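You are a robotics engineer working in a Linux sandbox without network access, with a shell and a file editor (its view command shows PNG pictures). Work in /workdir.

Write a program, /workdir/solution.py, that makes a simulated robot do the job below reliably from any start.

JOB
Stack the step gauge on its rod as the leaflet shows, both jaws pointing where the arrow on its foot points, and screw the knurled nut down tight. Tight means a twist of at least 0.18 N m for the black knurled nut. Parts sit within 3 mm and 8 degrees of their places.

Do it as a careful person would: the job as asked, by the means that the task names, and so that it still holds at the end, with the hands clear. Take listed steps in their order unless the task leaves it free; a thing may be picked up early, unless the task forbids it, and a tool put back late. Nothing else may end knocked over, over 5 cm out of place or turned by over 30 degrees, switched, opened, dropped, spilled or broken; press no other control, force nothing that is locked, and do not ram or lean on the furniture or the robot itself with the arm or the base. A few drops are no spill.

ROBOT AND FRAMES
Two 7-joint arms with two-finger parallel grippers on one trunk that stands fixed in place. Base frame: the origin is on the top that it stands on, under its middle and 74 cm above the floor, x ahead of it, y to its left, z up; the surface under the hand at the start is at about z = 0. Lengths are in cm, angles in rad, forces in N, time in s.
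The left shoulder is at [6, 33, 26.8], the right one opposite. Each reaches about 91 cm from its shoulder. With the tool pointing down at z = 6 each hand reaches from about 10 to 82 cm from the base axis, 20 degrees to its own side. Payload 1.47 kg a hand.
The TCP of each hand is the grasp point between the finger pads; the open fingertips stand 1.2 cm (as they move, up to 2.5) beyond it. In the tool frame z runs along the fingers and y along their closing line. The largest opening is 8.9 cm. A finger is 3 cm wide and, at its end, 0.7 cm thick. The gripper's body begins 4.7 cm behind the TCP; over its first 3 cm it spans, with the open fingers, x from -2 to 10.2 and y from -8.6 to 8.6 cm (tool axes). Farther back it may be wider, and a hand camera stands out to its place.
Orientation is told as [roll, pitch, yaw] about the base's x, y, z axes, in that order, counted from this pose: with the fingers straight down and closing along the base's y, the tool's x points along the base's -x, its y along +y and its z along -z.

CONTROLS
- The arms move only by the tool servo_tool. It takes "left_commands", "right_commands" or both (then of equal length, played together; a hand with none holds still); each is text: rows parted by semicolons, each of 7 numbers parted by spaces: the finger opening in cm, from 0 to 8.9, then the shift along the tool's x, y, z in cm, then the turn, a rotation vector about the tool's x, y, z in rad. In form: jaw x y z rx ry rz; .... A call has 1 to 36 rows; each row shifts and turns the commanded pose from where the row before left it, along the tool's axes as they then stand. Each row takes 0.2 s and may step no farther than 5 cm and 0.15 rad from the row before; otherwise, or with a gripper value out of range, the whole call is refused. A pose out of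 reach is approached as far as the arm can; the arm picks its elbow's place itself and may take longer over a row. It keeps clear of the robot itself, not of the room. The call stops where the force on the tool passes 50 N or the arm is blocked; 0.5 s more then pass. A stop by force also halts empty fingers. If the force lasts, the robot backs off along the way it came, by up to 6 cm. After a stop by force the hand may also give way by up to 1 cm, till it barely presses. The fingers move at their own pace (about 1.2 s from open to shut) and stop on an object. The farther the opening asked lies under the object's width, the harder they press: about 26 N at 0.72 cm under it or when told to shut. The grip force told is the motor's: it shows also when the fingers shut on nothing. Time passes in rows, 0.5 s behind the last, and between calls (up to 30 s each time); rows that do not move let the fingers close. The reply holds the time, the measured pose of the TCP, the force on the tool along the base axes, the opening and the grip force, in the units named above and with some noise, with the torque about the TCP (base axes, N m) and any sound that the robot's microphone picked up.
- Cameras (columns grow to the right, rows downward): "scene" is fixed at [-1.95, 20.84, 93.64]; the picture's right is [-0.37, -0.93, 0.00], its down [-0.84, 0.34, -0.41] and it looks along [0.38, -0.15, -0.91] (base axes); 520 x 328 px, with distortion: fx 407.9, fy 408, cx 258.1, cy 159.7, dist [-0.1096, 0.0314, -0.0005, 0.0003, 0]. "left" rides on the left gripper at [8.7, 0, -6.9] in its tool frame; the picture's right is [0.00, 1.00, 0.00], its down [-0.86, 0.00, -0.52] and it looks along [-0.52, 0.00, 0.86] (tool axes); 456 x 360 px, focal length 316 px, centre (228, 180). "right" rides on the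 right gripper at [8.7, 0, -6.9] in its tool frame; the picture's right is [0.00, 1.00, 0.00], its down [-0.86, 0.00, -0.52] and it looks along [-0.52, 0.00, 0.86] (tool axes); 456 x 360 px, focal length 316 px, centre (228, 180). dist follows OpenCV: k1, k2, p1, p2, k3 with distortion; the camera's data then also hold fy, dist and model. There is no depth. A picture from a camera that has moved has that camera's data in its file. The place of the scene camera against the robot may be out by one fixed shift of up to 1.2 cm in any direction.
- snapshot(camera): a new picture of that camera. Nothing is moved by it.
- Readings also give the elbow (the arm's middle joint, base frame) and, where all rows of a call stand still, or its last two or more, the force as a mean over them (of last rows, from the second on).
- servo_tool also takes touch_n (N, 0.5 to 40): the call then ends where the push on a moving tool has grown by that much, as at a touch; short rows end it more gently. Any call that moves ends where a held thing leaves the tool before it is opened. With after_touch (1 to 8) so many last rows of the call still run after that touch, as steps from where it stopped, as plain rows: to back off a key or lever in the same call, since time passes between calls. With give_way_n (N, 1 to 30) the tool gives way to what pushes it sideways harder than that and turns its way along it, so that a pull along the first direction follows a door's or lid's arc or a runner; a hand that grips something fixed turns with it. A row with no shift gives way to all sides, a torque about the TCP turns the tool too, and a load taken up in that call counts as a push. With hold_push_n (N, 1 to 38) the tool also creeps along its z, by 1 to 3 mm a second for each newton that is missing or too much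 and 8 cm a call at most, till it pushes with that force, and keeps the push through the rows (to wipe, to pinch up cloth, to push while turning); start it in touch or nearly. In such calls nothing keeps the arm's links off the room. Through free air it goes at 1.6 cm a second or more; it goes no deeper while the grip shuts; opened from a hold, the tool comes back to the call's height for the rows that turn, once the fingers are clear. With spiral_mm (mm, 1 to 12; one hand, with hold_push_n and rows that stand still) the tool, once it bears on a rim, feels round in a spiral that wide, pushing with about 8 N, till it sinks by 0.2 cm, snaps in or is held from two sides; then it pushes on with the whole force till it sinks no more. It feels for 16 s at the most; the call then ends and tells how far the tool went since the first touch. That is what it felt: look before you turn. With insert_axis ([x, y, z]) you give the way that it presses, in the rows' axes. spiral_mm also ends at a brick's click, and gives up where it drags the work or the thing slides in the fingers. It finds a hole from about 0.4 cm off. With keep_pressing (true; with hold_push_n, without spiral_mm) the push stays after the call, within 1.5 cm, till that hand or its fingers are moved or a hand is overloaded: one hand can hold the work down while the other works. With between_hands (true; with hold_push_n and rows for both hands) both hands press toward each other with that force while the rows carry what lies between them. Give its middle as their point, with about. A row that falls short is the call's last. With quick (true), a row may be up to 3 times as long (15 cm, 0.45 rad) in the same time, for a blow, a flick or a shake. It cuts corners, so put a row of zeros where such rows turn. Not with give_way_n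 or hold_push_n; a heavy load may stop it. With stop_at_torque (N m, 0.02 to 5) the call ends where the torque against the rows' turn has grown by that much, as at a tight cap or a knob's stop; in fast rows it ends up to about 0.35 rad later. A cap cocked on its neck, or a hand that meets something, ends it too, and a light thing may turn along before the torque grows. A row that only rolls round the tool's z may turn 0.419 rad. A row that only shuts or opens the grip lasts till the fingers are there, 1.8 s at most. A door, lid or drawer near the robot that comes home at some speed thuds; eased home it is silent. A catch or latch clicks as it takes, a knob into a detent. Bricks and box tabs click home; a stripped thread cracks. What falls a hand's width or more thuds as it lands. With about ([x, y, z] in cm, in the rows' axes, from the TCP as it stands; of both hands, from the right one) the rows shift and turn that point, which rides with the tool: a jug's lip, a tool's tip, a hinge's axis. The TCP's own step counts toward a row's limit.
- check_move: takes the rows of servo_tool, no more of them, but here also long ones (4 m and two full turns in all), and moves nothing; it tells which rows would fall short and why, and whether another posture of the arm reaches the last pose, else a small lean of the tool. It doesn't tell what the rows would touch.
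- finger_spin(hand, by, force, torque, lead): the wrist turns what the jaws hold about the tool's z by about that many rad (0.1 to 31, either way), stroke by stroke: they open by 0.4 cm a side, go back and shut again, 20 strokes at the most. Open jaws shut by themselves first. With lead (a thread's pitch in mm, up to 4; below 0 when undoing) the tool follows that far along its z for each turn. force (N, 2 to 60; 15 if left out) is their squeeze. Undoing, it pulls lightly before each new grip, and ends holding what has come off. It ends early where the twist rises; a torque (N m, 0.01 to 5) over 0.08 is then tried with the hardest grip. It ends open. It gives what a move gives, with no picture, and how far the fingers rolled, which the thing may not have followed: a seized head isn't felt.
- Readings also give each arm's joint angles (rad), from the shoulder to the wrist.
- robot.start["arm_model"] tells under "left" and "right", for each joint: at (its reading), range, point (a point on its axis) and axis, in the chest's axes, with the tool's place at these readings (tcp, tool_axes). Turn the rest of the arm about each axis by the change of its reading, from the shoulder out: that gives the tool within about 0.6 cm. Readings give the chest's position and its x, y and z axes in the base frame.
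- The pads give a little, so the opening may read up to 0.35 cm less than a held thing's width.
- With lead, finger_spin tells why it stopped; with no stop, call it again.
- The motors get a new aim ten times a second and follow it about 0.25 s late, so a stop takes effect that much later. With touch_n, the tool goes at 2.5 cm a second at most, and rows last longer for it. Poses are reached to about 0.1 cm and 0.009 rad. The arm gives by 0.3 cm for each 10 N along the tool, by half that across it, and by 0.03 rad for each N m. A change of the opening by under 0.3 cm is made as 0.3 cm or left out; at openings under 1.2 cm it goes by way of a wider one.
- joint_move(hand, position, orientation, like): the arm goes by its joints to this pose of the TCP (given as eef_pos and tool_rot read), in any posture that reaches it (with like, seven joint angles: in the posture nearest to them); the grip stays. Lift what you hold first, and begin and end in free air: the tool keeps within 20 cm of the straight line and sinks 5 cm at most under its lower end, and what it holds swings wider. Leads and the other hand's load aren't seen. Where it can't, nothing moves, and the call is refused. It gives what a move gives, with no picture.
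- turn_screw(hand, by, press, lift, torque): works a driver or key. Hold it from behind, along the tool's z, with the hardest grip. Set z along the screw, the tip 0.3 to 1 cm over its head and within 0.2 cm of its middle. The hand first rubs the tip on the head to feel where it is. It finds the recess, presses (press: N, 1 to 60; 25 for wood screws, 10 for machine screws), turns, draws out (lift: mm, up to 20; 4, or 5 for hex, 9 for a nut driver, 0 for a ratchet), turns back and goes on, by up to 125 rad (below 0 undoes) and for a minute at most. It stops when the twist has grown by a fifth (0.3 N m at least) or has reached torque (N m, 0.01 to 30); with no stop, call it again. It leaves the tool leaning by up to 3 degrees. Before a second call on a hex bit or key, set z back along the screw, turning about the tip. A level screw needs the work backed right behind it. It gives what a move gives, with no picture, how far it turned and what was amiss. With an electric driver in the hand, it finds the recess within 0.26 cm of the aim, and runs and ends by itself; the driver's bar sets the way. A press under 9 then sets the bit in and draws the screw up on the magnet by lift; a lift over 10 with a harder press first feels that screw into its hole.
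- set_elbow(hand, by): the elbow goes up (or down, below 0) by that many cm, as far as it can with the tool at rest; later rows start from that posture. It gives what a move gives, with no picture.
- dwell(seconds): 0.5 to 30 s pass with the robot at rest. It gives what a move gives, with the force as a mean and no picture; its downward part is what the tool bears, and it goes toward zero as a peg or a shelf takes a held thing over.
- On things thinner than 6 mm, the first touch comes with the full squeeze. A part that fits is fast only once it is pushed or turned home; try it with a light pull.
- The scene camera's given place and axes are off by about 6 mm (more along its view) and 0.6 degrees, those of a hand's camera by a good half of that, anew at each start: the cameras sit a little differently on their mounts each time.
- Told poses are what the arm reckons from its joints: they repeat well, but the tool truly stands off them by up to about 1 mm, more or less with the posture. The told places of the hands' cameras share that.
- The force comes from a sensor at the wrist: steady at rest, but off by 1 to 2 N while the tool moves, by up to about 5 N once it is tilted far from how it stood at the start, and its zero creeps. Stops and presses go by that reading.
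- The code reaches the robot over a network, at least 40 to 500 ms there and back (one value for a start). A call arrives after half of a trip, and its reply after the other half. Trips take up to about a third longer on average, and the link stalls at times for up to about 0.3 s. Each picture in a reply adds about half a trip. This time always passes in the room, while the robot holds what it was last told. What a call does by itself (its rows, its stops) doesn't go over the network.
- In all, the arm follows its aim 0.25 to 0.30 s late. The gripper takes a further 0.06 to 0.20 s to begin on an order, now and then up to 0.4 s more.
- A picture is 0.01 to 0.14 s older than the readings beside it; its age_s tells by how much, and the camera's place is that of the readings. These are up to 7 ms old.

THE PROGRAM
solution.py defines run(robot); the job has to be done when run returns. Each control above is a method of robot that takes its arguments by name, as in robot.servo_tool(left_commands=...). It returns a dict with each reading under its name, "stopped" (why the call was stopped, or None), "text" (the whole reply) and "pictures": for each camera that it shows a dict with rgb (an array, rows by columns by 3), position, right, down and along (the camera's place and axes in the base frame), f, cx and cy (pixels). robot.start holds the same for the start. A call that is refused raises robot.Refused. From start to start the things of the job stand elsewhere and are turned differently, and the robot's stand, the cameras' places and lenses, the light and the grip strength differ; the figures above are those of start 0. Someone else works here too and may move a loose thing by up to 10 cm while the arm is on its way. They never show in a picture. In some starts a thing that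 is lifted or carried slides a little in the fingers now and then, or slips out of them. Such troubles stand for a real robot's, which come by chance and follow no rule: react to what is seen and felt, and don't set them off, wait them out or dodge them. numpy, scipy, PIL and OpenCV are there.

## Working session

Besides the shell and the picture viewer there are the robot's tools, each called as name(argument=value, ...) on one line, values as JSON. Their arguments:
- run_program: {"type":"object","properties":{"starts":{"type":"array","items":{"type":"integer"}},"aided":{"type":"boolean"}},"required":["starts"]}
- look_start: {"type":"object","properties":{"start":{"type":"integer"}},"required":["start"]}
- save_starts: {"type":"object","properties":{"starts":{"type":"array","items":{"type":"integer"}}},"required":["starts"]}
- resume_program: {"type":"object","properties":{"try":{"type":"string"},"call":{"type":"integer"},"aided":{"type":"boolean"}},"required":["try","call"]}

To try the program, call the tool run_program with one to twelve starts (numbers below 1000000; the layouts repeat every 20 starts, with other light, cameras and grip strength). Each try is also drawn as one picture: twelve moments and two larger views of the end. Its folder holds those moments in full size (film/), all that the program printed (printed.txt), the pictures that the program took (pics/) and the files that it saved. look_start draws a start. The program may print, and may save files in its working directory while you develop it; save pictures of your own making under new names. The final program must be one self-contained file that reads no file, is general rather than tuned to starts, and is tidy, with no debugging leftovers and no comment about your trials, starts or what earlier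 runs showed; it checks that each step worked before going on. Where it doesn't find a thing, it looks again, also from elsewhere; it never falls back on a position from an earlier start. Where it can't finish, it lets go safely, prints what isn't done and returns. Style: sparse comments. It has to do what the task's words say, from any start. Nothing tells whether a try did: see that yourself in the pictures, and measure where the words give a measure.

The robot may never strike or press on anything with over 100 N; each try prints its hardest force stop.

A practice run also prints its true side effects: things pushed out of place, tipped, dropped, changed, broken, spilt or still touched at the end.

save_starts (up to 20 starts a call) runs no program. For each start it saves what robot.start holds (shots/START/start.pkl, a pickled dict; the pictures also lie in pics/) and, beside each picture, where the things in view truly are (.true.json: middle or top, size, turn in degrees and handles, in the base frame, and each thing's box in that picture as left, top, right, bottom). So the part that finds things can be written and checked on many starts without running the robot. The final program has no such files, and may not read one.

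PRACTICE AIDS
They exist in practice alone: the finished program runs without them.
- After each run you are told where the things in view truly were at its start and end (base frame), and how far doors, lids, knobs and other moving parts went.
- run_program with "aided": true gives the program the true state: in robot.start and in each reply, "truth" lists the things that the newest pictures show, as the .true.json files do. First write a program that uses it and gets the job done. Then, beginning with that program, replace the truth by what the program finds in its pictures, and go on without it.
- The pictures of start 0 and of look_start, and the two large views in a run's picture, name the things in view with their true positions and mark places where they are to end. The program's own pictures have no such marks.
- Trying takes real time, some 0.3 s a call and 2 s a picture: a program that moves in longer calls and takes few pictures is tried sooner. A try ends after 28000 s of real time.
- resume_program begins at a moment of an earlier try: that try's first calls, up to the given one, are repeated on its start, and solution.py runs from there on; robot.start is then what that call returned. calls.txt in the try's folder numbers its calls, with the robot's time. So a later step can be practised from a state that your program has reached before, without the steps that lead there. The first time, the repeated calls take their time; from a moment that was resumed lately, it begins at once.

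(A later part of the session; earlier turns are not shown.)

```bash
cd /workdir; cat src/50_job.py
```

```text
# The job

UNSEEN = Boxes.spanning([12, 70, -60, 60, 0, 16], [42, 80, -50, 50, 0, 27], [57, 99, -90, 90, 0, 90])
SQUEEZE = 0.8
ROD_TIP = ROD_TOP - 0.15
THREAD_START = 0.6
TIGHT = 0.27
ON_PLATE = table_grid((-4.5, -1.5, 1.5, 4.5), (-2.8, 0, 2.8), PLATE_TOP)
SEARCH = sorted((np.array([0.32 * (i + j % 2 / 2), 0.28 * j, 0]) for i in range(-3, 4) for j in range(-2, 3)),
                key=lambda s: np.hypot(s[0], 1.5 * s[1]))[:17]


def ways_of(shifts, turns=()):
    return np.array([[*s, 0, 0, 0] for s in shifts] + [[0, 0, 0, *t] for t in turns], float).T


def nearest_likeness(part, R):
    """The rotation nearest to R that leaves the part looking the same."""
    S = max(part.symmetries, key=lambda S: np.trace(S.T @ R))
    return S @ turn(Z * turn_of(S.T @ R) * (part.form == "round"))


def misplacement(thing, pose):
    """How far a part is from pose, and by what angle."""
    R = pose.R.T @ thing.pose.R
    return np.linalg.norm(thing.pose.p - pose.p), np.linalg.norm(turn_of(nearest_likeness(thing.kind, R).T @ R))


class Scene:
    """What is known of the table, and the looking that tells it."""

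    def __init__(self, robot):
        self.rig = Rig(robot, lambda: solids(self.things()) if self.fixtures else UNSEEN)
        self.foot, self.foot_views, self.fixtures, self.loose, self.stacked, self.stale = None, [], [], [], 0, True
        self.first_lenses = [camera_offset(View(robot.start["pictures"][arm.name], arm)) for arm in self.rig.arms]

    def seat(self, index):
        below = sum(part.height for part in STACK[:index])
        return self.foot.pose @ Pose([0, 0, STACK_BASE + below + STACK[index].height / 2])

    def stack(self):
        return [Thing(STACK[i], self.seat(i)) for i in range(self.stacked)]

    def things(self, but=None):
        return [t for t in self.fixtures + self.stack() + self.loose if t is not but]

    def arms_for(self, point):
        return sorted(self.rig.arms, key=lambda arm: -arm.side * point[1])

    def round_about(self, point, turns, elevation, distance):
        arms = self.arms_for(point)
        azimuth = heading(point - arms[0].points[0])
        views = (self.rig.look(viewpoints(arms, point, azimuth + arms[0].side * k, rad(elevation), distance)) for k in turns)
        return list(filter(None, views))

    def foot_pictures(self, arm):
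        point, azimuth = self.foot.pose.p + 8 * Z, heading(self.foot.pose.R[:, 1])
        return list(filter(None, (self.rig.look(viewpoints([arm], point, azimuth + k, rad(52), 24)) for k in (-0.8, 0.8))))

    def find_fixtures(self):
        views = []
        for x, azimuth in ((34, 0.0), (30, 0.7), (38, -0.7)):
            for arm in self.rig.arms[::-1]:
                options = viewpoints([arm], np.array([x, arm.side * 16, 0]), azimuth * arm.side, rad(78), 52)
                views += filter(None, [self.rig.look(options)])
            if len({view.arm for view in views}) < 2:
                continue
            foot = find_fixture(FOOT, views, np.arange(12, 48), np.arange(-26, 27), rad(np.arange(0, 360, 6)))
            leaflet = find_fixture(LEAFLET, views, np.arange(32, 58), np.arange(-28, 29), rad(np.arange(-110, -69, 2)))
            boards = find_boards(views, [foot, leaflet])
            _log('fixtures', [round(t.score, 1) for t in (foot, leaflet, *boards)])  #D
            if foot.score > 8 and leaflet.score > 20 and min(b.score for b in boards) > 0.6:
                self.foot, self.fixtures = foot, [foot, *boards, leaflet, Thing(BENCH, Pose(leaflet.pose(9.65 * Y)))]
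                return views
        raise Missing("the foot, the leaflet and the boards were not all found")

    def survey(self, everywhere=False):
        """Finds the foot, the boards, the leaflet and the parts that are still to be stacked, and checks the cameras."""
        arms = self.rig.arms
        for arm, first in zip(arms, self.first_lenses):
            arm.lens, arm.lens_weight = first
        self.loose, self.foot_views, feet = [], [], []
        views = self.find_fixtures()
        boards, cover = self.fixtures[1:3], hiders(self.stack())
        for arm, board in zip(self.arms_for(boards[0].pose.p), boards):
            views += self.round_about(board.pose.p + Z, (-0.8, 0.8, 2.35, -2.35), 66, 34)
            close = self.foot_pictures(arm)
            self.foot_views += close
            feet += [settled(self.foot, close, cover)] if close else []
        feet = [t.pose for t in feet if t.share > max(t.share for t in feet) - 0.25]
        if feet:
            self.foot.pose = Pose(np.mean([t.p for t in feet], 0), feet[0].R)
        for point in table_grid((20, 40), (42, 14, -14, -42), 1) if everywhere else ():
            views += self.round_about(point, (-0.8, 0.8), 66, 36)
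        fit([self.foot, *boards], views + self.foot_views, (10, 8, 6, 4, 3, 2, 2), cover, arms)
        share = evidence(self.foot, self.foot_views or views, hiders(self.stack()))[1]
        _log('foot share %.2f' % share)  #D
        if share < 0.5:
            raise Missing("the foot was not seen clearly")
        wanted = STACK[self.stacked + any(arm.held for arm in arms):]
        self.loose = find_parts(wanted, views, self.things(), self.foot.pose(ON_PLATE) if everywhere else ())
        fit([self.foot, *boards, *self.loose], views + self.foot_views, (2, 1.5), hiders(self.stack()), arms)
        self.stale = False
        _log('lens', [a.lens[:3] for a in self.rig.arms]); _cmp('survey', self.foot); _world(self)  #D
        for t in self.loose: _cmp('survey', t)  #D

    def locate(self, part):
        """The loose part of this kind that lies flattest; it is searched for if none is known."""
        for search in (None, False, True):
            if search is not None:
                self.survey(everywhere=search)
            known = [t for t in self.loose if t.kind is part]
            if known:
                return min(known, key=lambda t: t.tilt)
        raise Lost(f"the {part.name} was not found")

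    def inspect(self, thing):
        """Looks at a loose part closely from two sides, corrects its pose and returns the pictures."""
        others, spot = self.things(thing), np.array([*thing.middle[:2], BOARD_TOP])
        arms, cover, views = self.arms_for(spot), hiders(others), []
        points, easy = thing.pose(thing.kind.edges[::3, :3]), heading(spot - arms[0].points[0]) + arms[0].side * 1.57
        options = [(cost + 6 * cover.hide(goal(CAMERA_AT), points).mean() + 0.4 * abs(abs(swing) - 0.8), arm, goal)
                   for swing in np.arange(-7, 9) * np.pi / 8
                   for cost, arm, goal in viewpoints(arms, spot, easy + swing, rad(60), 17, [0])]
        while len(views) < 2 and (view := self.rig.look(options)):
            views.append(view)
            angles = [np.arccos(min(1.0, view.eye.R[:, 2] @ goal.R @ CAMERA_AXES[:, 2])) for _, _, goal in options]
            options = [(cost + 4 * max(0.0, 0.7 - angle), *rest) for (cost, *rest), angle in zip(options, angles) if angle > 0.35]
        if not views:
            raise Trouble(f"no camera gets near the {thing.kind.name}")
        rivals = {t.kind for t in self.loose if (t.kind is JAW) == (thing.kind is JAW)}
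        readings = read_spot(spot, rivals, views, others, 7)
        best = max(readings.pop(thing.kind), refined(thing, views, others), key=lambda t: t.score)
        _cmp('inspect', best, len(views), {k.name[:5]: round(t.score, 1) for k, t in readings.items()})  #D
        if best.score < max([2.0] + [t.score - 1.5 for t in readings.values()]) or best.share < 0.42:
            raise Missing(f"the {thing.kind.name} is not where it was")
        if best.ways is FLAT:
            fit([best], views, (2, 1.5), cover, list({v.arm for v in views}))
        thing.pose = best.pose
        return views

    def fit_held(self, arm, view, grasp, ways, reaches=(8, 6, 4, 3, 2, 1.5)):
        cover, thing = hiders(self.things()), Thing(arm.held, arm.pose @ grasp, ways)
        fit([thing], [view], reaches, cover)
        thing.score, thing.share = evidence(thing, [view], cover)
        return thing

    def see_held(self, arm, resting=False):
        """Takes a picture and measures from it how the part sits in the fingers.

        While it rests, it can only be off sideways; once lifted, it can have slid and swung between the pads."""
        arm.feel_held()
        view, tool = self.rig.picture(arm), arm.pose
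        view.held, pivot = Boxes(), Pose((fingertip(arm.span) - 0.5) * Z)
        along_pads = np.cross(tool.R[:, 1], Z)
        best = self.fit_held(arm, view, arm.grasp, ways_of([unit(along_pads), tool.R[:, 1]]), *([] if resting else [(2, 1.5)]))
        starts = itertools.product((0, 0.4, 0.8), (0, 0.17, -0.17, 0.35, -0.35)) if best.share < 0.65 else [(0, 0)]
        free = max((self.fit_held(arm, view, (pivot @ Pose(R=turn(swing * Y)) @ pivot.inverse() @ arm.grasp).shifted(-slide * tool.R[2]),
                                  ways_of(tool.R.T, [tool.R[:, 1]])) for slide, swing in starts), key=lambda t: t.score)
        _cmp('held prior', Thing(arm.held, tool @ arm.grasp), frame=tool.R)  #D
        for thing in (best, free): _cmp('held fit', thing, 'rot %.1f' % np.degrees(turn_of(thing.pose.R @ (tool @ arm.grasp).R.T) @ tool.R[:, 1]), frame=tool.R)  #D
        before = best.pose if resting else tool @ arm.grasp
        shift, sight = free.pose.p - before.p, unit(before.p - view.eye.p)
        slid = (abs(shift @ sight) > 0.6 or abs(shift @ np.cross(sight, tool.R[:, 1])) > 0.15
                or np.linalg.norm(turn_of(free.pose.R @ before.R.T)) > 0.05)
        unmoved = best.score if resting else evidence(Thing(arm.held, before), [view], hiders(self.things()))[0]
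        _log('unmoved %.1f' % unmoved)  #D
        if slid and free.score > max(unmoved + 1.0, best.score - 0.5) and free.share > 0.5:
            before = free.pose
            _log('SLID')  #D
        elif best.share < 0.45:
            before = tool @ arm.grasp
        seen = tool.inverse() @ before
        arm.grasp = seen.shifted(Y * (arm.grasp.p[1] - seen.p[1]))
        view.held = arm.held.solid.at(before)
        return view

    def see_foot(self, view):
        """Corrects the foot's place by a new picture."""
        cover = hiders(self.stack())
        now = settled(self.foot, [view], cover)
        _cmp('foot1', now, now.share, frame=view.tool.R)  #D
        if now.share < 0.55 or np.linalg.norm(now.pose(np.eye(3) * 3) - self.foot.pose(np.eye(3) * 3), axis=1).max() > 0.7:
            raise Missing("the foot is not where it was")
        self.foot_views = self.foot_views[:4] + [view]
        fit([self.foot], self.foot_views, (3, 2, 1.5), cover)
        _cmp('foot', self.foot, frame=view.tool.R)  #D

    def sits(self, index, views, ways=FLAT, above=0.0):
        """Whether the pictures show a part of the stack in its place."""
        seat, stack = self.seat(index).shifted(above * Z), self.stack()
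        thing, cover = Thing(STACK[index], seat, ways), hiders([self.foot] + stack[:index] + stack[index + 1:])
        fit([thing], views, (5, 4, 3, 2, 1.5), cover)
        (shift, angle), share = misplacement(thing, seat), evidence(thing, views, cover)[1]
        _log('sits', STACK[index].name, '%.2f %.1f share %.2f' % (shift, np.degrees(angle), share), thing.pose.p - seat.p)  #D
        return share > 0.4 and shift < 0.3 and angle < rad(5)


class Job:
    """Handles the parts."""

    def __init__(self, robot):
        self.scene = Scene(robot)
        self.rig = self.scene.rig

    def open_wide(self, arm):
        room = self.rig.obstacles()
        fitting = [w for w in (8.9, 7, 5) if clearance(hand_boxes(w), arm.pose.p, arm.pose.R, room)[0] > 0.6]
        self.rig.grip(arm, max(fitting + [arm.opening]))

    def close_on(self, arm, tool, width, name):
        """Lowers the open hand to tool and shuts it on a part of that width; else takes it back."""
        rig, above, opening = self.rig, arm.aim, arm.opening
        if not rig.slide(arm, tool, 0.4, touch_n=4) and np.linalg.norm(arm.pose.p - tool.p) > 0.25:
            rig.slide(arm, above)
            raise Missing(f"the fingers met something on the way to the {name}")
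        rig.grip(arm, width - SQUEEZE)
        if not arm.opening + 0.25 < arm.width < width + 0.3:
            rig.grip(arm, opening)
            rig.slide(arm, above)
            raise Missing(f"the fingers missed the {name}")

    def pick(self, thing, views, grip, target):
        rig, arm, others = self.rig, target.arm, self.scene.things(thing)
        room = solids(others)
        extra = max([RELEASE] + [e for e in (1.3, 1.9) if way_out_gap(hand_boxes(grip.span, e), target.tool, room) > 0.4])
        rig.grip(arm, grip.span + extra)
        rig.travel(arm, target.tool.shifted(target.rise), target.q)
        view = rig.picture(arm)
        again = refined(thing, views + [view], others)
        glimpse = Thing(thing.kind, again.pose)
        fit([glimpse], [view], (4, 3, 2), hiders(others))
        score, share = evidence(glimpse, [view], hiders(others))
        _cmp('hover', again, '%.1f %.2f' % (score, share), glimpse.pose.p - again.pose.p)  #D
        if score < -0.3:
            raise Missing(f"the {thing.kind.name} is not where it was")
        tool = again.pose @ Pose(R=nearest_likeness(thing.kind, again.pose.R.T @ thing.pose.R)) @ Pose(grip.p, grip.R)
        rig.slide(arm, tool.shifted(target.rise))
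        self.close_on(arm, tool, grip.width, thing.kind.name)
        self.scene.loose.remove(thing)
        arm.held, arm.span = thing.kind, float(grip.width)
        arm.grasp = Pose(grip.p, grip.R).inverse().shifted((tool.p - arm.pose.p) @ arm.pose.R * [1, 0, 1])
        self.scene.see_held(arm, resting=True)
        rig.slide(arm, tool.shifted(target.rise), 1.0)

    def release(self, arm, above):
        self.rig.grip(arm, arm.span + RELEASE)
        arm.held = None
        self.rig.slide(arm, above, 1.2)

    def lay(self, arm, tool):
        """Sets the held part down by touch, with the tool at about this pose."""
        rig, part, fixtures = self.rig, arm.held, self.scene.fixtures
        self.scene.see_held(arm)
        low = tool.shifted(Z * (1.0 - clearance(arm.boxes(), tool.p, tool.R, Boxes(), 99)[0]
                                + ground(fixtures, (tool @ arm.grasp).p)))
        if rig.slide(arm, low, 0.5, touch_n=4):
            rig.slide(arm, low.shifted(-2.0 * Z), 0.07, touch_n=2.5)
        arm.feel_held()
        pose = arm.pose @ arm.grasp
        middle = pose(part.middle)
        self.scene.loose.append(Thing(part, standing(part, laid_flat(part, pose.R), middle, ground(fixtures, middle))))
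        self.release(arm, arm.aim.shifted(PICK_RISE * Z))
        self.open_wide(arm)

    def mount(self, arm, tool):
        """Threads the held part on the rod and lowers it to its seat, with the tool turned about as given."""
        rig, scene, part, index = self.rig, self.scene, arm.held, self.scene.stacked
        spin = Pose(R=nearest_likeness(part, scene.seat(index).R.T @ tool.R @ arm.grasp.R))
        stop = THREAD_START * (part is NUT)
        tip = ROD_TIP + part.height / 2 - scene.seat(index).p[2] - stop

        def tool_at(height):
            return (scene.seat(index) @ spin @ arm.grasp.inverse()).shifted((height + stop) * Z)

        for height in (1.2, 0.7):
            scene.see_foot(scene.see_held(arm))
            if clearance(hand_boxes(arm.span, RELEASE), tool_at(0).p, tool_at(0).R, rig.obstacles())[0] < -0.1:
                raise Trouble(f"the {part.name} has slid in the fingers")
            rig.slide(arm, tool_at(tip + height), 0.5, touch_n=4)
        probe = Probe(rig, arm, tool_at, 3.2 if part is JAW else 4.5)
        try:
            probe.find_bore(tip)
            probe.run_down()
            _log('seated %.2f' % probe.reached, probe.shift); _probe(rig, arm, scene)  #D
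            if abs(probe.reached) > 0.5:
                raise Trouble(f"the {part.name} stops {probe.reached:.1f} cm off its seat")
        except Slipped:
            _log('NOTE slipped at the rod')  #D
            pass
        above = tool_at(tip + ROD_RISE)
        self.release(arm, above)
        if not scene.sits(index, [rig.picture(arm)], above=stop):
            _log('NOTE regrip')  #D
            self.close_on(arm, tool_at(0), arm.span, part.name)
            self.release(arm, above)
        scene.stacked += 1
        self.open_wide(arm)

    def drag(self, thing, target, shift):
        """Draws a part along with the shut fingertips on its top."""
        rig, arm = self.rig, target.arm
        rig.grip(arm, 0)
        rig.travel(arm, target.tool.shifted(target.rise), target.q)
        if rig.slide(arm, target.tool.shifted(0.6 * Z), 0.5, touch_n=4):
            rig.slide(arm, target.tool.shifted(-0.8 * Z), 0.07, touch_n=3)
        rig.slide(arm, arm.aim.shifted(shift), 0.3, hold_push_n=5, insert_axis=(-arm.aim.R[2]).tolist())
        rig.slide(arm, arm.aim.shifted(target.rise))
        self.open_wide(arm)
        thing.pose = thing.pose.shifted(shift)

    def planner(self, part, lies, but=None):
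        return Planner(self.rig, part, self.scene.things(but), self.scene.seat(self.scene.stacked), lies)

    def fetch(self, part, lies, offered):
        """Picks the part up and returns the arm; where no hand can take it as it lies, draws it into the open."""
        thing = self.scene.locate(part)
        views = self.scene.inspect(thing)
        planner = self.planner(part, lies, thing)
        for grip, target in itertools.islice(planner.picks(thing, offered), 8):
            with contextlib.suppress(Unreachable):
                _log('pick', part.name, target.arm.name, 'lean %.0f' % np.degrees(pitch(target.tool.R)), grip.p, grip.width, grip.span)  #D
                self.pick(thing, views, grip, target)
                return target.arm
        offered.clear()
        for target, shift in itertools.islice(planner.drags(thing), 6):
            with contextlib.suppress(Unreachable):
                _log('drag', target.arm.name, 'lean %.0f' % np.degrees(pitch(target.tool.R)), thing.middle, shift)  #D
                return self.drag(thing, target, shift)
        raise Trouble(f"no grip on the {part.name} was found")

    def carry(self, arm, lies, may_mount):
        self.scene.see_held(arm)
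        for target in itertools.islice(self.planner(arm.held, lies).places(arm, may_mount), 12):
            with contextlib.suppress(Unreachable):
                _log('place', target.mounts, 'lean %.0f' % np.degrees(pitch(target.tool.R)), target.tool.p)  #D
                self.rig.travel(arm, target.tool.shifted(target.rise), target.q)
                return target
        raise Trouble(f"no place for the {arm.held.name} was found")

    def back_off(self):
        """Lifts a hand that is down at the rod or at the table, and opens a hand that has lost its part."""
        foot = self.scene.foot
        for arm in self.rig.arms:
            height = ROD_TOP + 7 if foot and np.linalg.norm((arm.pose.p - foot.pose.p)[:2]) < 5 else 10
            if arm.pose.p[2] < height:
                self.rig.slide(arm, Pose([*arm.aim.p[:2], height], arm.aim.R), 0.5)
            if not arm.holding:
                arm.held = None
                self.open_wide(arm)

    def add(self, part):
        """Brings the next part onto the rod, by way of a free place where it has to be turned or gripped anew."""
        lies, offered, misfits, troubles = [], set(), 0, []
        for _ in range(14):
            try:
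                if self.scene.stale:
                    self.scene.survey()
                arm = next((a for a in self.rig.arms if a.held), None) or self.fetch(part, lies, offered)
                if arm is None:
                    continue
                target = self.carry(arm, lies, misfits < 2)
                if target.mounts:
                    misfits += 1
                    return self.mount(arm, target.tool)
                self.lay(arm, target.tool)
                lies, misfits = lies + [round(self.scene.loose[-1].tilt / (np.pi / 2))], 0
                offered.clear()
            except Trouble as trouble:
                _log('TROUBLE', trouble)  #D
                self.back_off()
                troubles.append(str(trouble))
                if isinstance(trouble, Lost) or troubles.count(str(trouble)) > 4:
                    raise
                empty = not any(a.held for a in self.rig.arms)
                self.scene.stale |= empty or isinstance(trouble, Missing)
                if empty:
                    lies, misfits = [], 0
        raise Trouble(f"the {part.name} could not be brought onto the rod")

    def over_nut(self, width):
        """Brings an open hand upright over the nut, with room for its wrist to roll both ways."""
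        top = self.scene.seat(len(STACK) - 1).p + (fingertip(width) - 0.5) * Z
        options = []
        for arm, yaw in itertools.product(self.rig.arms, np.arange(12) * np.pi / 6):
            tool = Pose(top, turn(Z * yaw) @ TOOL_DOWN)
            q = self.rig.posture(arm, tool, hand_boxes(width, 1.5), 5 * Z, 2.0)
            if q is not None:
                room = self.rig.elbow_room(arm, q, hand_boxes(width), self.rig.obstacles(), self.rig.rest(self.rig.other(arm))[1])
                options.append((abs(q[6] + 1.2) + 0.05 * np.linalg.norm(top - arm.points[0]) - 0.3 * room, arm, tool, q))
        for _, arm, tool, q in sorted(options, key=lambda option: option[0]):
            try:
                self.rig.grip(arm, width + 1.2)
                self.rig.travel(arm, tool.shifted(5 * Z), q)
                self.scene.see_foot(self.rig.picture(arm))
                return arm, Pose([*self.scene.foot.pose.p[:2], top[2]], tool.R)
            except Unreachable:
                continue
        raise Trouble("no hand gets over the nut")

    def screw(self):
        """Turns the nut down till it takes the torque, setting the hand true again after each call."""
        rig, width = self.rig, 2 * NUT.outline[0, 0]
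        arm, tool = self.over_nut(width)
        self.close_on(arm, tool, width, NUT.name)
        for _ in range(12):
            rig.grip(arm, width + 1.2)
            rig.slide(arm, Pose(tool.p, turn(Z * (heading(arm.pose.R[:, 1]) - np.pi / 2)) @ TOOL_DOWN))
            stopped = rig.call("finger_spin", hand=arm.name, by=7.5, force=15, torque=TIGHT, lead=1.0)["stopped"]
            arm.aim = arm.pose
            if stopped:
                break
        rig.grip(arm, width + 1.2)
        rig.slide(arm, arm.aim.shifted(6 * Z))
        self.open_wide(arm)
        if "torque asked" not in (stopped or ""):
            raise Trouble(f"the nut is not tight: {stopped or 'it keeps turning'}")

    def tighten(self):
        for tries_left in (2, 1, 0):
            try:
                if self.scene.stale:
                    self.scene.survey()
                return self.screw()
            except Trouble as trouble:
                _log('TROUBLE', trouble)  #D
                self.back_off()
                self.scene.stale |= isinstance(trouble, Missing)
                if not tries_left:
                    raise

    def check(self):
        views = self.scene.foot_pictures(self.scene.arms_for(self.scene.foot.pose.p)[0])
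        fit([self.scene.foot], views, (6, 4, 3, 2), hiders(self.scene.stack()))
        doubtful = [part.name for i, part in enumerate(STACK) if not self.scene.sits(i, views, ways_of([X, Y, Z], [Z]))]
        if doubtful:
            raise Trouble("not seen to sit right: " + ", ".join(doubtful))

    def leave(self):
        """Sets down what a hand still holds and takes both hands away."""
        self.back_off()
        for arm in sorted(self.rig.arms, key=lambda arm: not arm.held):
            with contextlib.suppress(Trouble):
                if arm.held:
                    self.lay(arm, self.carry(arm, [], False).tool)
            with contextlib.suppress(Trouble):
                if arm.held:
                    self.lay(arm, arm.aim)
            with contextlib.suppress(Trouble):
                self.rig.park(arm)


class Probe:
    """Feels the held part down the rod. Heights count from where it should stop; tool_at gives the tool's pose for them."""

    def __init__(self, rig, arm, tool_at, push):
        self.rig, self.arm, self.tool_at, self.push = rig, arm, tool_at, push
        self.shift, self.zero = np.zeros(3), rig.press(arm, arm.aim)

    @property
    def reached(self):
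        return self.arm.pose.p[2] - self.tool_at(0).p[2]

    def force_at(self, height):
        force = self.rig.press(self.arm, self.tool_at(height).shifted(self.shift)) - self.zero
        self.arm.feel_held()
        return force

    def feel_down(self, height, lowest, patience=5):
        """Sinks in small steps, giving way sideways; tells whether it got to lowest or was borne before."""
        level, stalled = np.inf, 0
        for _ in range(60):
            force = self.force_at(height)
            _log('  feel %.2f %.2f' % (height, self.reached), force, self.shift)  #D
            side, loaded = force * [1, 1, 0], force[2] > 1.6
            level, stalled = (level, stalled + 1) if loaded and self.reached > level - 0.05 else (self.reached, 0)
            if self.reached < lowest or stalled >= patience:
                break
            if np.linalg.norm(side) > 0.5:
                self.shift = self.shift + side / 70 + 0.02 * unit(side) * loaded
            height -= np.clip((self.push - force[2]) / 33, -0.1, 0.14)
        return self.reached < lowest

    def find_bore(self, tip):
        ahead = turn(Z * (heading(self.arm.aim.R[:, 1]) + np.pi / 2))
        height = tip + 0.4
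        for offset in SEARCH:
            self.force_at(height)
            self.shift = ahead @ offset
            _log('search', offset)  #D
            if self.feel_down(height, max(tip - 1.0, 0.5)):
                return
            height = max(height - 0.1, self.reached + 0.2)
        raise Trouble(f"the bore of the {self.arm.held.name} was not found")

    def run_down(self):
        while self.reached > 0.7:
            height = max(0.5, self.reached - 2.5)
            free = self.rig.slide(self.arm, self.tool_at(height).shifted(self.shift), 0.4, touch_n=2 * self.push)
            _log('down %.1f' % height, free, self.arm.force - self.zero, self.shift)  #D
            self.shift = self.shift + (self.arm.force - self.zero) * [1, 1, 0] / 70
            if not free and not self.feel_down(self.reached, self.reached - 0.6):
                return
        self.feel_down(self.reached - 0.1, -0.6, 2)


def run(robot):
    robot = Spy(robot)  #D
    job = Job(robot)
    try:
        for arm in job.rig.arms:
            job.rig.slide(arm, Pose([34, arm.pose.p[1], 38], arm.pose.R), 3)
        for part in STACK:
            job.add(part)
        job.tighten()
        job.check()
    except (Trouble, robot.Refused) as trouble:
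        left = [part.name for part in STACK[job.scene.stacked:]]
        print("Not done:", trouble, *(["- still to be stacked:", ", ".join(left)] if left else []))
        _log('NOTE', trouble)  #D
    job.leave()
    _log('END', job.scene.stacked, _tm.process_time())  #D
```

```bash
cd /workdir; cat src/20_view.py src/22_find.py
```

```text
# Pictures

CHANNELS = np.array([[35.0, 35, 35], [20, 0, -20], [-10, 20, -10]])
BINS = 8
NORMALS = np.arange(BINS) * np.pi / BINS
CHANCE = 0.33


def sample(image, uv):
    flat = np.asarray(uv, np.float32).reshape(-1, 2)
    rows = np.resize(flat, (len(flat) // 1024 + 1, 1024, 2)) if len(flat) else np.zeros((1, 1, 2), np.float32)
    out = cv2.remap(image, rows, None, cv2.INTER_LINEAR, borderMode=cv2.BORDER_REPLICATE)
    return out.reshape(-1, *image.shape[2:])[:len(flat)].reshape(uv.shape[:-1] + image.shape[2:])


class View:
    """A picture of a hand camera, with a map of its edges by direction."""

    def __init__(self, picture, arm):
        self.arm, self.tool = arm, arm.pose
        self.mount = Pose(picture["position"], np.array([picture[k] for k in ("right", "down", "along")]).T)
        self.f, self.centre = picture["f"], np.array([picture["cx"], picture["cy"]]) - 0.5
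        self.fingers = finger_boxes(arm.span + 0.3 if arm.held else arm.width).at(arm.pose)
        self.held = arm.held.solid.at(arm.pose @ arm.grasp) if arm.held else Boxes()
        rgb = cv2.GaussianBlur(picture["rgb"].astype(np.float32), (0, 0), 0.7) + 40
        self.size = np.array(rgb.shape[1::-1])
        self.image, self.tone = cv2.transform(rgb, CHANNELS), cv2.transform(np.log(rgb), CHANNELS)
        self.gain = 1 / cv2.GaussianBlur(rgb.mean(2), (0, 0), 5)
        self.table = np.median(self.tone[rgb[..., 1] >= np.median(rgb[..., 1])][::7], 0)
        self.edges = self.edge_maps()

    def edge_maps(self):
        dx, dy = (cv2.Sobel(self.image, -1, *d, scale=1 / 8) for d in ((1, 0), (0, 1)))
        x, y = np.meshgrid(np.arange(-4, 5), np.arange(-4, 5))
        slopes, ridges = [], []
        for c, s in zip(np.cos(NORMALS), np.sin(NORMALS)):
            across, along = x * c + y * s, y * c - x * s
            stroke = np.exp(-(across / 0.6) ** 2 - (along / 2.6) ** 2)
            slope = cv2.filter2D(dx * float(c) + dy * float(s), -1, stroke / stroke.sum())
            slope = np.sqrt(cv2.transform(slope * slope, np.ones((1, 3))))
            beside = np.exp(-((np.abs(across) - 2.2) / 0.6) ** 2 - (along / 0.8) ** 2)
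            crest = cv2.dilate(slope, ((np.abs(along) < 0.6) & (np.abs(across) < 1.6)).astype(np.uint8))
            ridges.append(self.gain * np.maximum(slope - cv2.filter2D(slope, -1, beside / beside.sum()), 0))
            slopes.append((slope, crest))
        (slope, crest), ridge = np.swapaxes(slopes, 0, 1), np.array(ridges)
        floor = 0.5 + 1.5 * float(np.median((slope * self.gain)[:, ::4, ::4]))
        own = (slope / (slope.max(0) + 1e-6) * (slope / (crest + 1e-6)) ** 2) ** 2
        return ridge ** 2 / (ridge ** 2 + floor ** 2) * own

    @property
    def eye(self):
        return self.mount @ Pose(self.arm.lens[:3], turn(self.arm.lens[3:]))

    def project(self, points):
        eye = self.eye
        q = (points - eye.p) @ eye.R
        return q[..., :2] / np.maximum(q[..., 2:], 0.1) * self.f + self.centre

    def scale(self, point):
        return self.f / max(1.0, (point - self.eye.p) @ self.eye.R[:, 2])

    def shows(self, points, cover=Boxes()):
        uv = self.project(points)
        inside = ((uv > 3) & (uv < self.size - 4)).all(-1)
        return inside & ~(self.fingers.grown(0.08) + self.held + cover).hide(self.eye.p, points)

    def trace(self, edges, R, p):
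        """Edge points for one or many rotations: places, pixels, pixel normals and visible length in cm."""
        back = np.swapaxes(R, -1, -2)
        points = edges[:, :3] @ back + p
        sight = unit(self.eye.p - points)
        first, second = [((edges[:, k:k + 3] @ back) * sight).sum(-1) for k in (6, 9)]
        facing = np.where(edges[:, 12] > 0, (first > 0) != (second > 0), (first > 0) | (second > 0))
        facing &= (edges[:, 6:9] != edges[:, 9:12]).any(1) | (first > 0.2)
        tangent = edges[:, 3:6] @ back
        uv = self.project(points)
        along = unit(self.project(points + 0.01 * tangent) - uv)
        length = edges[:, 13] * np.linalg.norm(np.cross(tangent, sight), axis=-1) * facing
        return points, uv, along[..., ::-1] * [-1, 1], length

    def visible(self, thing, cover):
        points, uv, normal, length = self.trace(thing.kind.edges, thing.pose.R, thing.pose.p)
        if not isinstance(thing.kind, Part):
            cover = cover + hiders([thing]).grown(-0.04)
        keep = length > 0.01
        keep[keep] = self.shows(points[keep], cover)
        return points[keep], uv[keep], normal[keep], length[keep]

    def strength(self, uv, normal, maps=None):
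        maps = self.edges if maps is None else maps
        u, v = np.moveaxis(np.clip(np.round(uv), 0, self.size - 1).astype(int), -1, 0)
        return maps[bin_of(normal), v, u]

    def widened(self, pixels):
        size = 2 * max(1, round(pixels)) + 1
        return np.array([cv2.blur(cv2.dilate(m, np.ones((size, size))), (size, size)) for m in self.edges])

    def patch(self, spot, axes, cell, half):
        """The edge maps beyond chance around spot, widened, on a grid across the line of sight."""
        steps = np.arange(-2 * half, 2 * half + 1) * cell / 2
        uv = self.project(spot + steps[:, None] * axes[0] + steps[:, None, None] * axes[1])
        fine = np.array([sample(m, uv) for m in self.edges])
        fine = np.maximum(fine, 0.8 * np.maximum(np.roll(fine, 1, 0), np.roll(fine, -1, 0)))
        wide = np.array([cv2.GaussianBlur(cv2.dilate(m, np.ones((3, 3))), (0, 0), 0.8) for m in fine])
        return ((wide - CHANCE) * ((uv > 0) & (uv < self.size)).all(-1))[:, ::2, ::2].astype(np.float32)

    def silhouette(self, boxes):
        mask = np.zeros(self.size[::-1], np.uint8)
        signs = np.array(list(itertools.product((-1, 1), repeat=3)))
        for c, R, half in zip(boxes.c, boxes.R, boxes.half):
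            corners = c + signs * half @ R.T
            ahead = (corners - self.eye.p) @ self.eye.R[:, 2] > 0.5
            if ahead.sum() > 2:
                cv2.fillConvexPoly(mask, cv2.convexHull(np.round(self.project(corners[ahead])).astype(np.int32)), 1)
        return mask > 0

    def offsets(self, uv, normal, reach):
        """How far along each normal the picture's edge lies, and how clear it is."""
        steps = np.arange(-reach - 0.5, reach + 0.6, 0.25)
        along = normal[:, None, ::-1] * [-1, 1]
        profile = sum(sample(self.image, uv[:, None] + steps[:, None] * normal[:, None] + k * along) for k in (-1.2, 0, 1.2))
        slope, steps = np.linalg.norm(profile[:, 4:] - profile[:, :-4], axis=2) / 3, steps[2:-2]
        slope = ndimage.gaussian_filter1d(slope, 1.2, axis=1, mode="nearest") * sample(self.gain, uv)[:, None]
        peak = np.zeros(slope.shape, bool)
        peak[:, 1:-1] = (slope[:, 1:-1] >= slope[:, 2:]) & (slope[:, 1:-1] >= slope[:, :-2])
        merit = peak * slope / (slope + 8) * np.exp(-(steps / reach) ** 2)
        best, rows = np.clip(merit.argmax(1), 1, len(steps) - 2), np.arange(len(uv))
        a, b, c = (slope[rows, best + k] for k in (-1, 0, 1))
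        fine = np.clip((a - c) / np.minimum(a - 2 * b + c, -1e-6), -1, 1) / 8
        return steps[best] + fine, peak.any(1) * b ** 2 / (b ** 2 + 16)


def bin_of(normal):
    return np.round(np.arctan2(normal[..., 1], normal[..., 0]) * BINS / np.pi).astype(int) % BINS


def fit(things, views, reaches, cover=Boxes(), lenses=()):
    """Draws the things' edges onto the pictures' edges; also corrects the cameras of the arms in lenses."""
    ends = np.cumsum([0] + [t.ways.shape[1] for t in things] + [6] * len(lenses))
    prior = block_diag(*[np.diag(np.abs(t.ways).T @ [2, 2, 2, 5, 5, 5]) for t in things], *[a.lens_weight for a in lenses])
    moved, normal_matrix = np.zeros(ends[-1]), prior
    for reach in reaches:
        rows, gaps, weights = [], [], []
        for (i, thing), view in itertools.product(enumerate(things), views):
            points, uv, normal, length = view.visible(thing, cover + hiders(things[:i] + things[i + 1:]))
            if len(uv) < 3:
                continue
            gap, clear = view.offsets(uv, normal, reach)
            eye = view.eye
            q = (points - eye.p) @ eye.R
            a = np.c_[normal, -(normal * q[:, :2]).sum(1) / q[:, 2]] * view.f / q[:, 2:]
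            b = a @ eye.R.T
            J = np.zeros((len(uv), ends[-1]))
            J[:, ends[i]:ends[i + 1]] = np.c_[b, np.cross(points - thing.pose.p, b)] @ thing.ways
            if view.arm in lenses:
                k = len(things) + lenses.index(view.arm)
                J[:, ends[k]:ends[k + 1]] = np.c_[-a, np.cross(a, q)]
            rows.append(J)
            gaps.append(gap)
            weights.append(clear * np.minimum(length, 0.4))
        if not rows:
            return
        J, gap, weight = np.concatenate(rows), np.concatenate(gaps), np.concatenate(weights)
        step = np.zeros(ends[-1])
        for width in (0.7, 0.4, 0.25):
            w = weight / (1 + ((gap - J @ step) / (width * reach)) ** 2)
            normal_matrix = J.T * w @ J + prior
            step = np.linalg.solve(normal_matrix, J.T @ (w * gap) - prior @ moved)
        for thing, a, b in zip(things, ends, ends[1:]):
            motion = thing.ways @ step[a:b]
            thing.pose = Pose(thing.pose.p + motion[:3], turn(motion[3:]) @ thing.pose.R)
        for arm, a in zip(lenses, ends[len(things):]):
            arm.lens = arm.lens + step[a:a + 6]
            moved[a:a + 6] += step[a:a + 6]
    for arm, a in zip(lenses, ends[len(things):]):
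        arm.lens_weight = np.linalg.inv(np.linalg.inv(normal_matrix)[a:a + 6, a:a + 6])


def camera_offset(view):
    """How the camera sits on its hand, and how surely, from the dark outline of the wide open fingers."""
    arm, view.fingers = view.arm, Boxes()
    points, _, outward, _ = view.trace(OPEN_FINGERS.edges, view.tool.R, view.tool.p)
    shifts = np.array(list(itertools.product(np.arange(-10, 11), repeat=3))) * [0.08, 0.08, 0.15]
    uv = view.project(points - (shifts @ view.mount.R.T)[:, None])
    contrast = np.tanh((sample(view.tone, uv + 2 * outward) - sample(view.tone, uv - 2 * outward))[..., 0] / 60).mean(1)
    if contrast.max() > 0.4:
        arm.lens = np.r_[shifts[contrast.argmax()], 0, 0, 0]
        fit([Thing(OPEN_FINGERS, view.tool, FIXED)], [view], (3, 2, 1.5), lenses=[arm])
    return arm.lens, arm.lens_weight


def evidence(thing, views, cover=Boxes()):
    """Edge length per picture that is found beyond chance, and the share of the visible edges that is found."""
    found = total = 0.0
    for view in views:
        _, uv, normal, length = view.visible(thing, cover)
        strength = np.max([view.strength(uv + k * normal, normal) * (1 - 0.15 * abs(k)) for k in (-1.4, -0.7, 0, 0.7, 1.4)], 0)
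        found, total = found + strength @ length, total + length.sum()
    return (found - CHANCE * total) / len(views), found / max(total, 1.0)


# Finding things

def table_grid(xs, ys, z):
    return np.array([(x, y, z) for x in xs for y in ys], float)


def find_fixture(kind, views, xs, ys, yaws):
    """The best place on the table for a large thing, searched on a grid."""
    edges = kind.edges[kind.edges[:, 12] == 0][::2] if kind is FOOT else kind.edges[::1 + len(kind.edges) // 130]
    grid = table_grid(xs, ys, 0)
    scores = np.zeros((len(yaws), len(grid)))
    for view in views:
        maps = view.widened(0.4 * view.scale(grid.mean(0)))
        maps -= maps.mean() + 0.1
        for i, yaw in enumerate(yaws):
            points, _, normal, length = view.trace(edges, turn(Z * yaw), grid.mean(0))
            uv = view.project(points[length > 0] + (grid - grid.mean(0))[:, None])
            inside = ((uv > 0) & (uv < view.size)).all(-1)
            scores[i] += (view.strength(uv, normal[length > 0], maps) * inside) @ length[length > 0]
    tried = []
    for _ in range(8):
        i, j = np.unravel_index(scores.argmax(), scores.shape)
        scores[np.ix_(np.cos(yaws - yaws[i]) > 0.97, np.linalg.norm(grid - grid[j], axis=1) < 2.5)] = -np.inf
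        thing = Thing(kind, Pose(grid[j], turn(Z * yaws[i])))
        fit([thing], views, (8, 6, 4))
        for view in views:
            copy = Thing(kind, thing.pose)
            fit([copy], [view], (5, 3))
            thing.score += evidence(copy, [view])[0] / len(views)
        tried.append(thing)
    return max(tried, key=lambda t: t.score)


def settled(thing, views, cover=Boxes()):
    """The best of the fits that start at and around the thing's pose."""
    tried = [Thing(thing.kind, thing.pose @ Pose(step)) for step in table_grid((0, -0.9, 0.9), (0, -0.9, 0.9), 0)]
    for copy in tried:
        fit([copy], views, (8, 6, 4, 3, 2), cover)
        copy.score, copy.share = evidence(copy, views, cover)
    return max(tried, key=lambda t: t.score)


def find_boards(views, others):
    """The grey board is a square that is bluer than the table, the beige one a redder square."""
    xs, ys = np.arange(4, 62, 0.4), np.arange(-58, 58, 0.4)
    grid, total, count = table_grid(xs, ys, BOARD_TOP), 0.0, 0.0
    for view in views:
        seen = view.shows(grid, solids(others))
        red = sample(view.tone, view.project(grid))[:, 1]
        total, count = total + (red - np.median(red[seen])) * seen, count + seen
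    tint = np.clip(total / np.maximum(count, 1), -1.8, 3.0).reshape(len(xs), -1).astype(np.float32)
    yaws, offsets = rad(np.arange(0, 90, 3)), table_grid(np.arange(-36, 37) * 0.4, np.arange(-36, 37) * 0.4, 0)
    scores = []
    for yaw in yaws:
        reach = np.abs(offsets @ turn(Z * yaw)).max(1).reshape(73, 73)
        inner, outer = reach < 8, (reach >= 8) & (reach < 10)
        scores.append(cv2.filter2D(tint, -1, inner / inner.sum() - outer / outer.sum()).ravel())
    boards = []
    for signed in (-np.array(scores), np.array(scores)):
        i, j = np.unravel_index(signed.argmax(), signed.shape)
        boards.append(Thing(BOARD, Pose(grid[j] * [1, 1, 0], turn(Z * yaws[i]))))
        boards[-1].score = signed[i, j]
    return boards


def unexplained(views, things, grid):
    """For points over the table: how many edges and how much brass no known thing accounts for."""
    boards = [t for t in things if t.kind is BOARD]
    bulk = solids([t for t in things if t.kind is not BOARD]).grown(0.25) + BASES
    total, count = np.zeros((2, len(grid))), np.zeros(len(grid))
    for view in views:
        maps, blind = view.edges.copy(), view.silhouette(bulk + view.fingers.grown(0.2) + view.held.grown(0.3))
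        for board, side in itertools.product(boards, range(4)):
            face = board.pose @ Pose(R=turn(Z * side * np.pi / 2))
            band = view.silhouette(Boxes.spanning([7.6, 8.4, -8.3, 8.3, 0, BOARD_TOP]).at(face))
            ends = view.project(face([[8, -8, 1], [8, 8, 1]]))
            k = bin_of((ends[1] - ends[0])[::-1] * [-1, 1])
            maps[(k + np.arange(-1, 2)) % BINS] *= ~band
        scale = view.scale(grid.mean(0))
        dense = np.array([cv2.GaussianBlur(m ** 2 * ~blind, (0, 0), 0.9 * scale) for m in maps])
        dense = np.sqrt(dense * np.roll(dense, BINS // 2, 0)).sum(0) * scale
        brass = np.float32(12) * ((view.tone[..., 1] > view.table[1] + 7) & ~blind)
        uv = view.project(grid)
        seen = view.shows(grid) & (sample(blind.astype(np.float32), uv) < 0.5)
        total += np.array([sample(dense, uv), sample(cv2.GaussianBlur(brass, (0, 0), 1.3 * scale), uv)]) * seen
        count += seen
    return total / (count + 0.5)


def attitudes(part):
    """Rotations that cover every way the part can lie, about 11 degrees apart."""
    step = 0.2 if part.form != "jaw" else 0.15
    if part.form == "jaw":
        ups = [(p, r) for p in np.arange(-5, 6) * step for r in np.linspace(0, np.pi, 10, endpoint=False)]
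        leans = [turn(Y * p) @ turn(X * r) for p, r in ups]
    else:
        spins = {"block": np.pi / 2, "round": 0.01}[part.form]
        leans = [turn(X * tilt) @ turn(Z * spin) for tilt in np.arange(17 if part.hub else 9) * np.pi / 16
                 for spin in np.linspace(0, spins, max(1, round(np.sin(tilt) * spins / step)), endpoint=False)]
    yaws = turn(np.linspace(0, 2 * np.pi, round(2 * np.pi / step / 4) * 4, endpoint=False)[:, None] * Z)
    return (yaws[:, None] @ np.array(leans)).reshape(-1, 3, 3).astype(np.float32)


ATTITUDES = {part: attitudes(part) for part in STACK}


def guesses(part, spot, views, count):
    """The poses near spot whose edges suit the pictures best: so many level ones, and so many of any lean."""
    cell, play = 0.25, 10
    rotations, edges = ATTITUDES[part], part.edges[::2].astype(np.float32)
    half = int(np.linalg.norm(part.corners - part.middle, axis=1).max() / cell) + 1
    steps = np.array(list(itertools.product(np.arange(-4, 5) * 0.4, np.arange(-4, 5) * 0.4, np.arange(-3, 5) * 0.4)))
    scores = np.zeros((len(rotations), len(steps)), np.float32)
    for view in views:
        sight = unit(view.eye.p - spot)
        right = unit(np.cross(sight, view.eye.R[:, 1]))
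        axes = np.array([right, np.cross(right, sight), sight], np.float32)
        local = axes @ rotations
        u, v = np.moveaxis(np.round(local[:, :2] @ (edges[:, :3] - part.middle).T / cell).astype(int) + half, 1, 0)
        du, dv = np.moveaxis(local[:, :2] @ edges[:, 3:6].T, 1, 0)
        first, second = (local[:, 2] @ edges[:, k:k + 3].T > 0.05 for k in (6, 9))
        length = 2 * edges[:, 13] * np.hypot(du, dv) * np.where(edges[:, 12] > 0, first != second, first | second)
        bins = np.round(np.arctan2(du, -dv) * BINS / np.pi).astype(int) % BINS
        side, seen = 2 * half + 1, length > 0
        template = sparse.csr_matrix((length[seen], ((bins * side + v) * side + u)[seen], np.r_[0, seen.sum(1).cumsum()]),
                                     (len(rotations), BINS * side * side))
        patch = view.patch(spot, axes, cell, half + play)
        windows = np.lib.stride_tricks.sliding_window_view(patch, (2 * play + 1,) * 2, (1, 2))
        shift = np.clip(np.round(steps @ axes[:2].T / cell).astype(int) + play, 0, 2 * play)
        scores += (template @ windows.reshape(BINS * side * side, -1))[:, shift[:, 1] * (2 * play + 1) + shift[:, 0]]
    lowest = (rotations[:, 2] @ (part.corners - part.middle).T).min(1)[:, None] + spot[2] + steps[:, 2]
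    scores[(lowest < -0.6) | (lowest > BOARD_TOP + 0.6)] = -np.inf
    lean = np.abs(rotations[:, 2, 2])
    steady = (lean > 0.99) | (lean < 0.1)
    for allowed in count * [steady] + count * [np.ones_like(steady)]:
        i, j = np.unravel_index(np.where(allowed[:, None], scores, -np.inf).argmax(), scores.shape)
        R = turn(turn_of(rotations[i]))
        yield Thing(part, Pose(spot + steps[j] - R @ part.middle, R), FREE)
        alike = (rotations.reshape(-1, 9) @ (R @ part.symmetries).reshape(-1, 9).T).max(1) > 1 + 2 * np.cos(0.45)
        scores[alike] = -np.inf


def colour_fault(thing, views, cover):
    """How far the colour of a part lies outside the range of its kind."""
    part, rows = thing.kind, []
    ring = np.array([[*c, 0] for c in part.outline[::len(part.outline) // 4]])
    for view in views:
        face = np.sign((view.eye.p - thing.pose.p) @ thing.pose.R[:, 2]) * part.height / 2 * Z
        points = thing.pose(np.r_[0.6 * ring + face, 0.5 * ring])
        seen = view.shows(points, cover)
        if seen.sum() > 3:
            rows.append(np.median(sample(view.tone, view.project(points[seen])), 0)[:2] - view.table[:2])
    tone = np.median(rows, 0) if rows else part.tones.mean(1)
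    return np.abs(tone - np.clip(tone, *part.tones.T)) @ [0.1, 0.7]


def ground(things, point):
    """Height of the board or of the foot's plate under a point, else of the table."""
    tops = {BOARD: BOARD_TOP, FOOT: PLATE_TOP}
    return max((tops[t.kind] for t in things if t.kind in tops and solids([t]).depth(np.array([*point[:2], 0.9])) < 0),
               default=0.0)


def laid_flat(part, R):
    """The rotation nearest to R in which the part lies on a face, or on its rim."""
    up = R[2]
    faces = [Z, -Z] + {"block": [X, -X, Y, -Y], "jaw": [Y, -Y], "round": [unit(up * [1, 1, 0])]}[part.form]
    face = R @ max(faces, key=lambda f: f @ up)
    return turn(unit(np.cross(face, Z)) * np.arccos(min(1.0, face[2]))) @ R


def standing(part, R, middle, height):
    """The pose with this rotation whose middle is over the given one and whose lowest point is at height."""
    return Pose([*(middle - R @ part.middle)[:2], height - (part.corners @ R[2]).min()], R)


def refined(thing, views, others):
    """Fits a part to the pictures, freely and lying flat, and rates it by edges, colour and support."""
    part, cover = thing.kind, hiders(others)
    near, far = Thing(part, thing.pose, FREE), Thing(part, thing.pose, FREE)
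    fit([far], views, np.array([0.6, 0.45, 0.3]) * views[0].scale(thing.middle), cover)
    for start in (near, far):
        fit([start], views, (4, 3, 2, 1.5), cover)
    free = max(near, far, key=lambda t: evidence(t, views, cover)[0])
    options, R = [free], laid_flat(part, free.pose.R)
    flat = Thing(part, standing(part, R, free.middle, ground(others, free.middle)))
    slant = np.linalg.norm(turn_of(R @ free.pose.R.T))
    if slant < 0.3 and abs(flat.middle[2] - free.middle[2]) < 0.6:
        fit([flat], views, (3, 2, 1.5), cover)
        options.append(flat)
    for option in options:
        lowest = option.pose(part.corners)[:, 2].min()
        gap = min(lowest, solids([option]).gaps(solids(others)).min())
        option.score, option.share = evidence(option, views, cover)
        option.score += 0.6 * (option is flat) - 6 * max(0.0, abs(gap) - 0.2)
        option.pose = option.pose.shifted(-lowest * Z * (abs(lowest) < 0.3))
    best = max(options, key=lambda t: t.score)
    if slant < 0.06:
        options[-1].score, options[-1].share, best = best.score, best.share, options[-1]
    best.score -= colour_fault(best, views, cover)
    return best


def best_views(views, spot, others, count=5):
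    cover = hiders([t for t in others if t.kind is not BOARD])
    around = spot + np.array([X, -X, Y, -Y]) + 0.3 * Z
    return sorted((v for v in views if v.shows(around, cover).sum() > 2), key=lambda v: -v.scale(spot))[:count]


def read_spot(spot, kinds, views, others, count=4):
    """For each kind its best pose near spot."""
    return {kind: max((refined(guess, views, others) for guess in guesses(kind, spot, views, count)),
                      key=lambda t: t.score) for kind in kinds}


def find_parts(wanted, views, known, extra_spots=()):
    """Searches the pictures for the wanted parts, and returns those that it finds."""
    grid = table_grid(np.arange(2, 62, 0.4), np.arange(-62, 62, 0.4), BOARD_TOP)
    clutter, brass = unexplained(views, known, grid)
    spots, taken = [], []

    def examine(spot, kinds, least):
        near = best_views(views, spot, known)
        if len(near) > 1:
            options = read_spot(spot, kinds, near, known + taken)
            best = max(options.values(), key=lambda t: t.score)
            if best.score > least and (solids(taken).depth(best.middle) > 0.2):
                spots.append(options)
                taken.append(best)
                beside = solids([best]).depth(grid * [1, 1, 0] + best.middle[2] * Z) < 1.2
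                clutter[beside] = brass[beside] = 0

    for heat, group in ((brass, [k for k in wanted if k is JAW]), (clutter, [k for k in wanted if k is not JAW])):
        for _ in range(len(group) and len(group) + 4 + len(extra_spots)):
            spot = grid[heat.argmax()]
            if heat.max() > 2.0:
                examine(spot, set(group), 1.5)
            heat[np.linalg.norm(grid - spot, axis=1) < 1.6] = 0
    for spot in extra_spots:
        examine(spot, set(wanted), 2.5)
    if not spots:
        return []
    scores = np.array([[max(0.0, s[k].score) if k in s else 0.0 for k in wanted] for s in spots])
    return [spots[i][wanted[j]] for i, j in zip(*linear_sum_assignment(-scores)) if scores[i, j] > 1.5]
```

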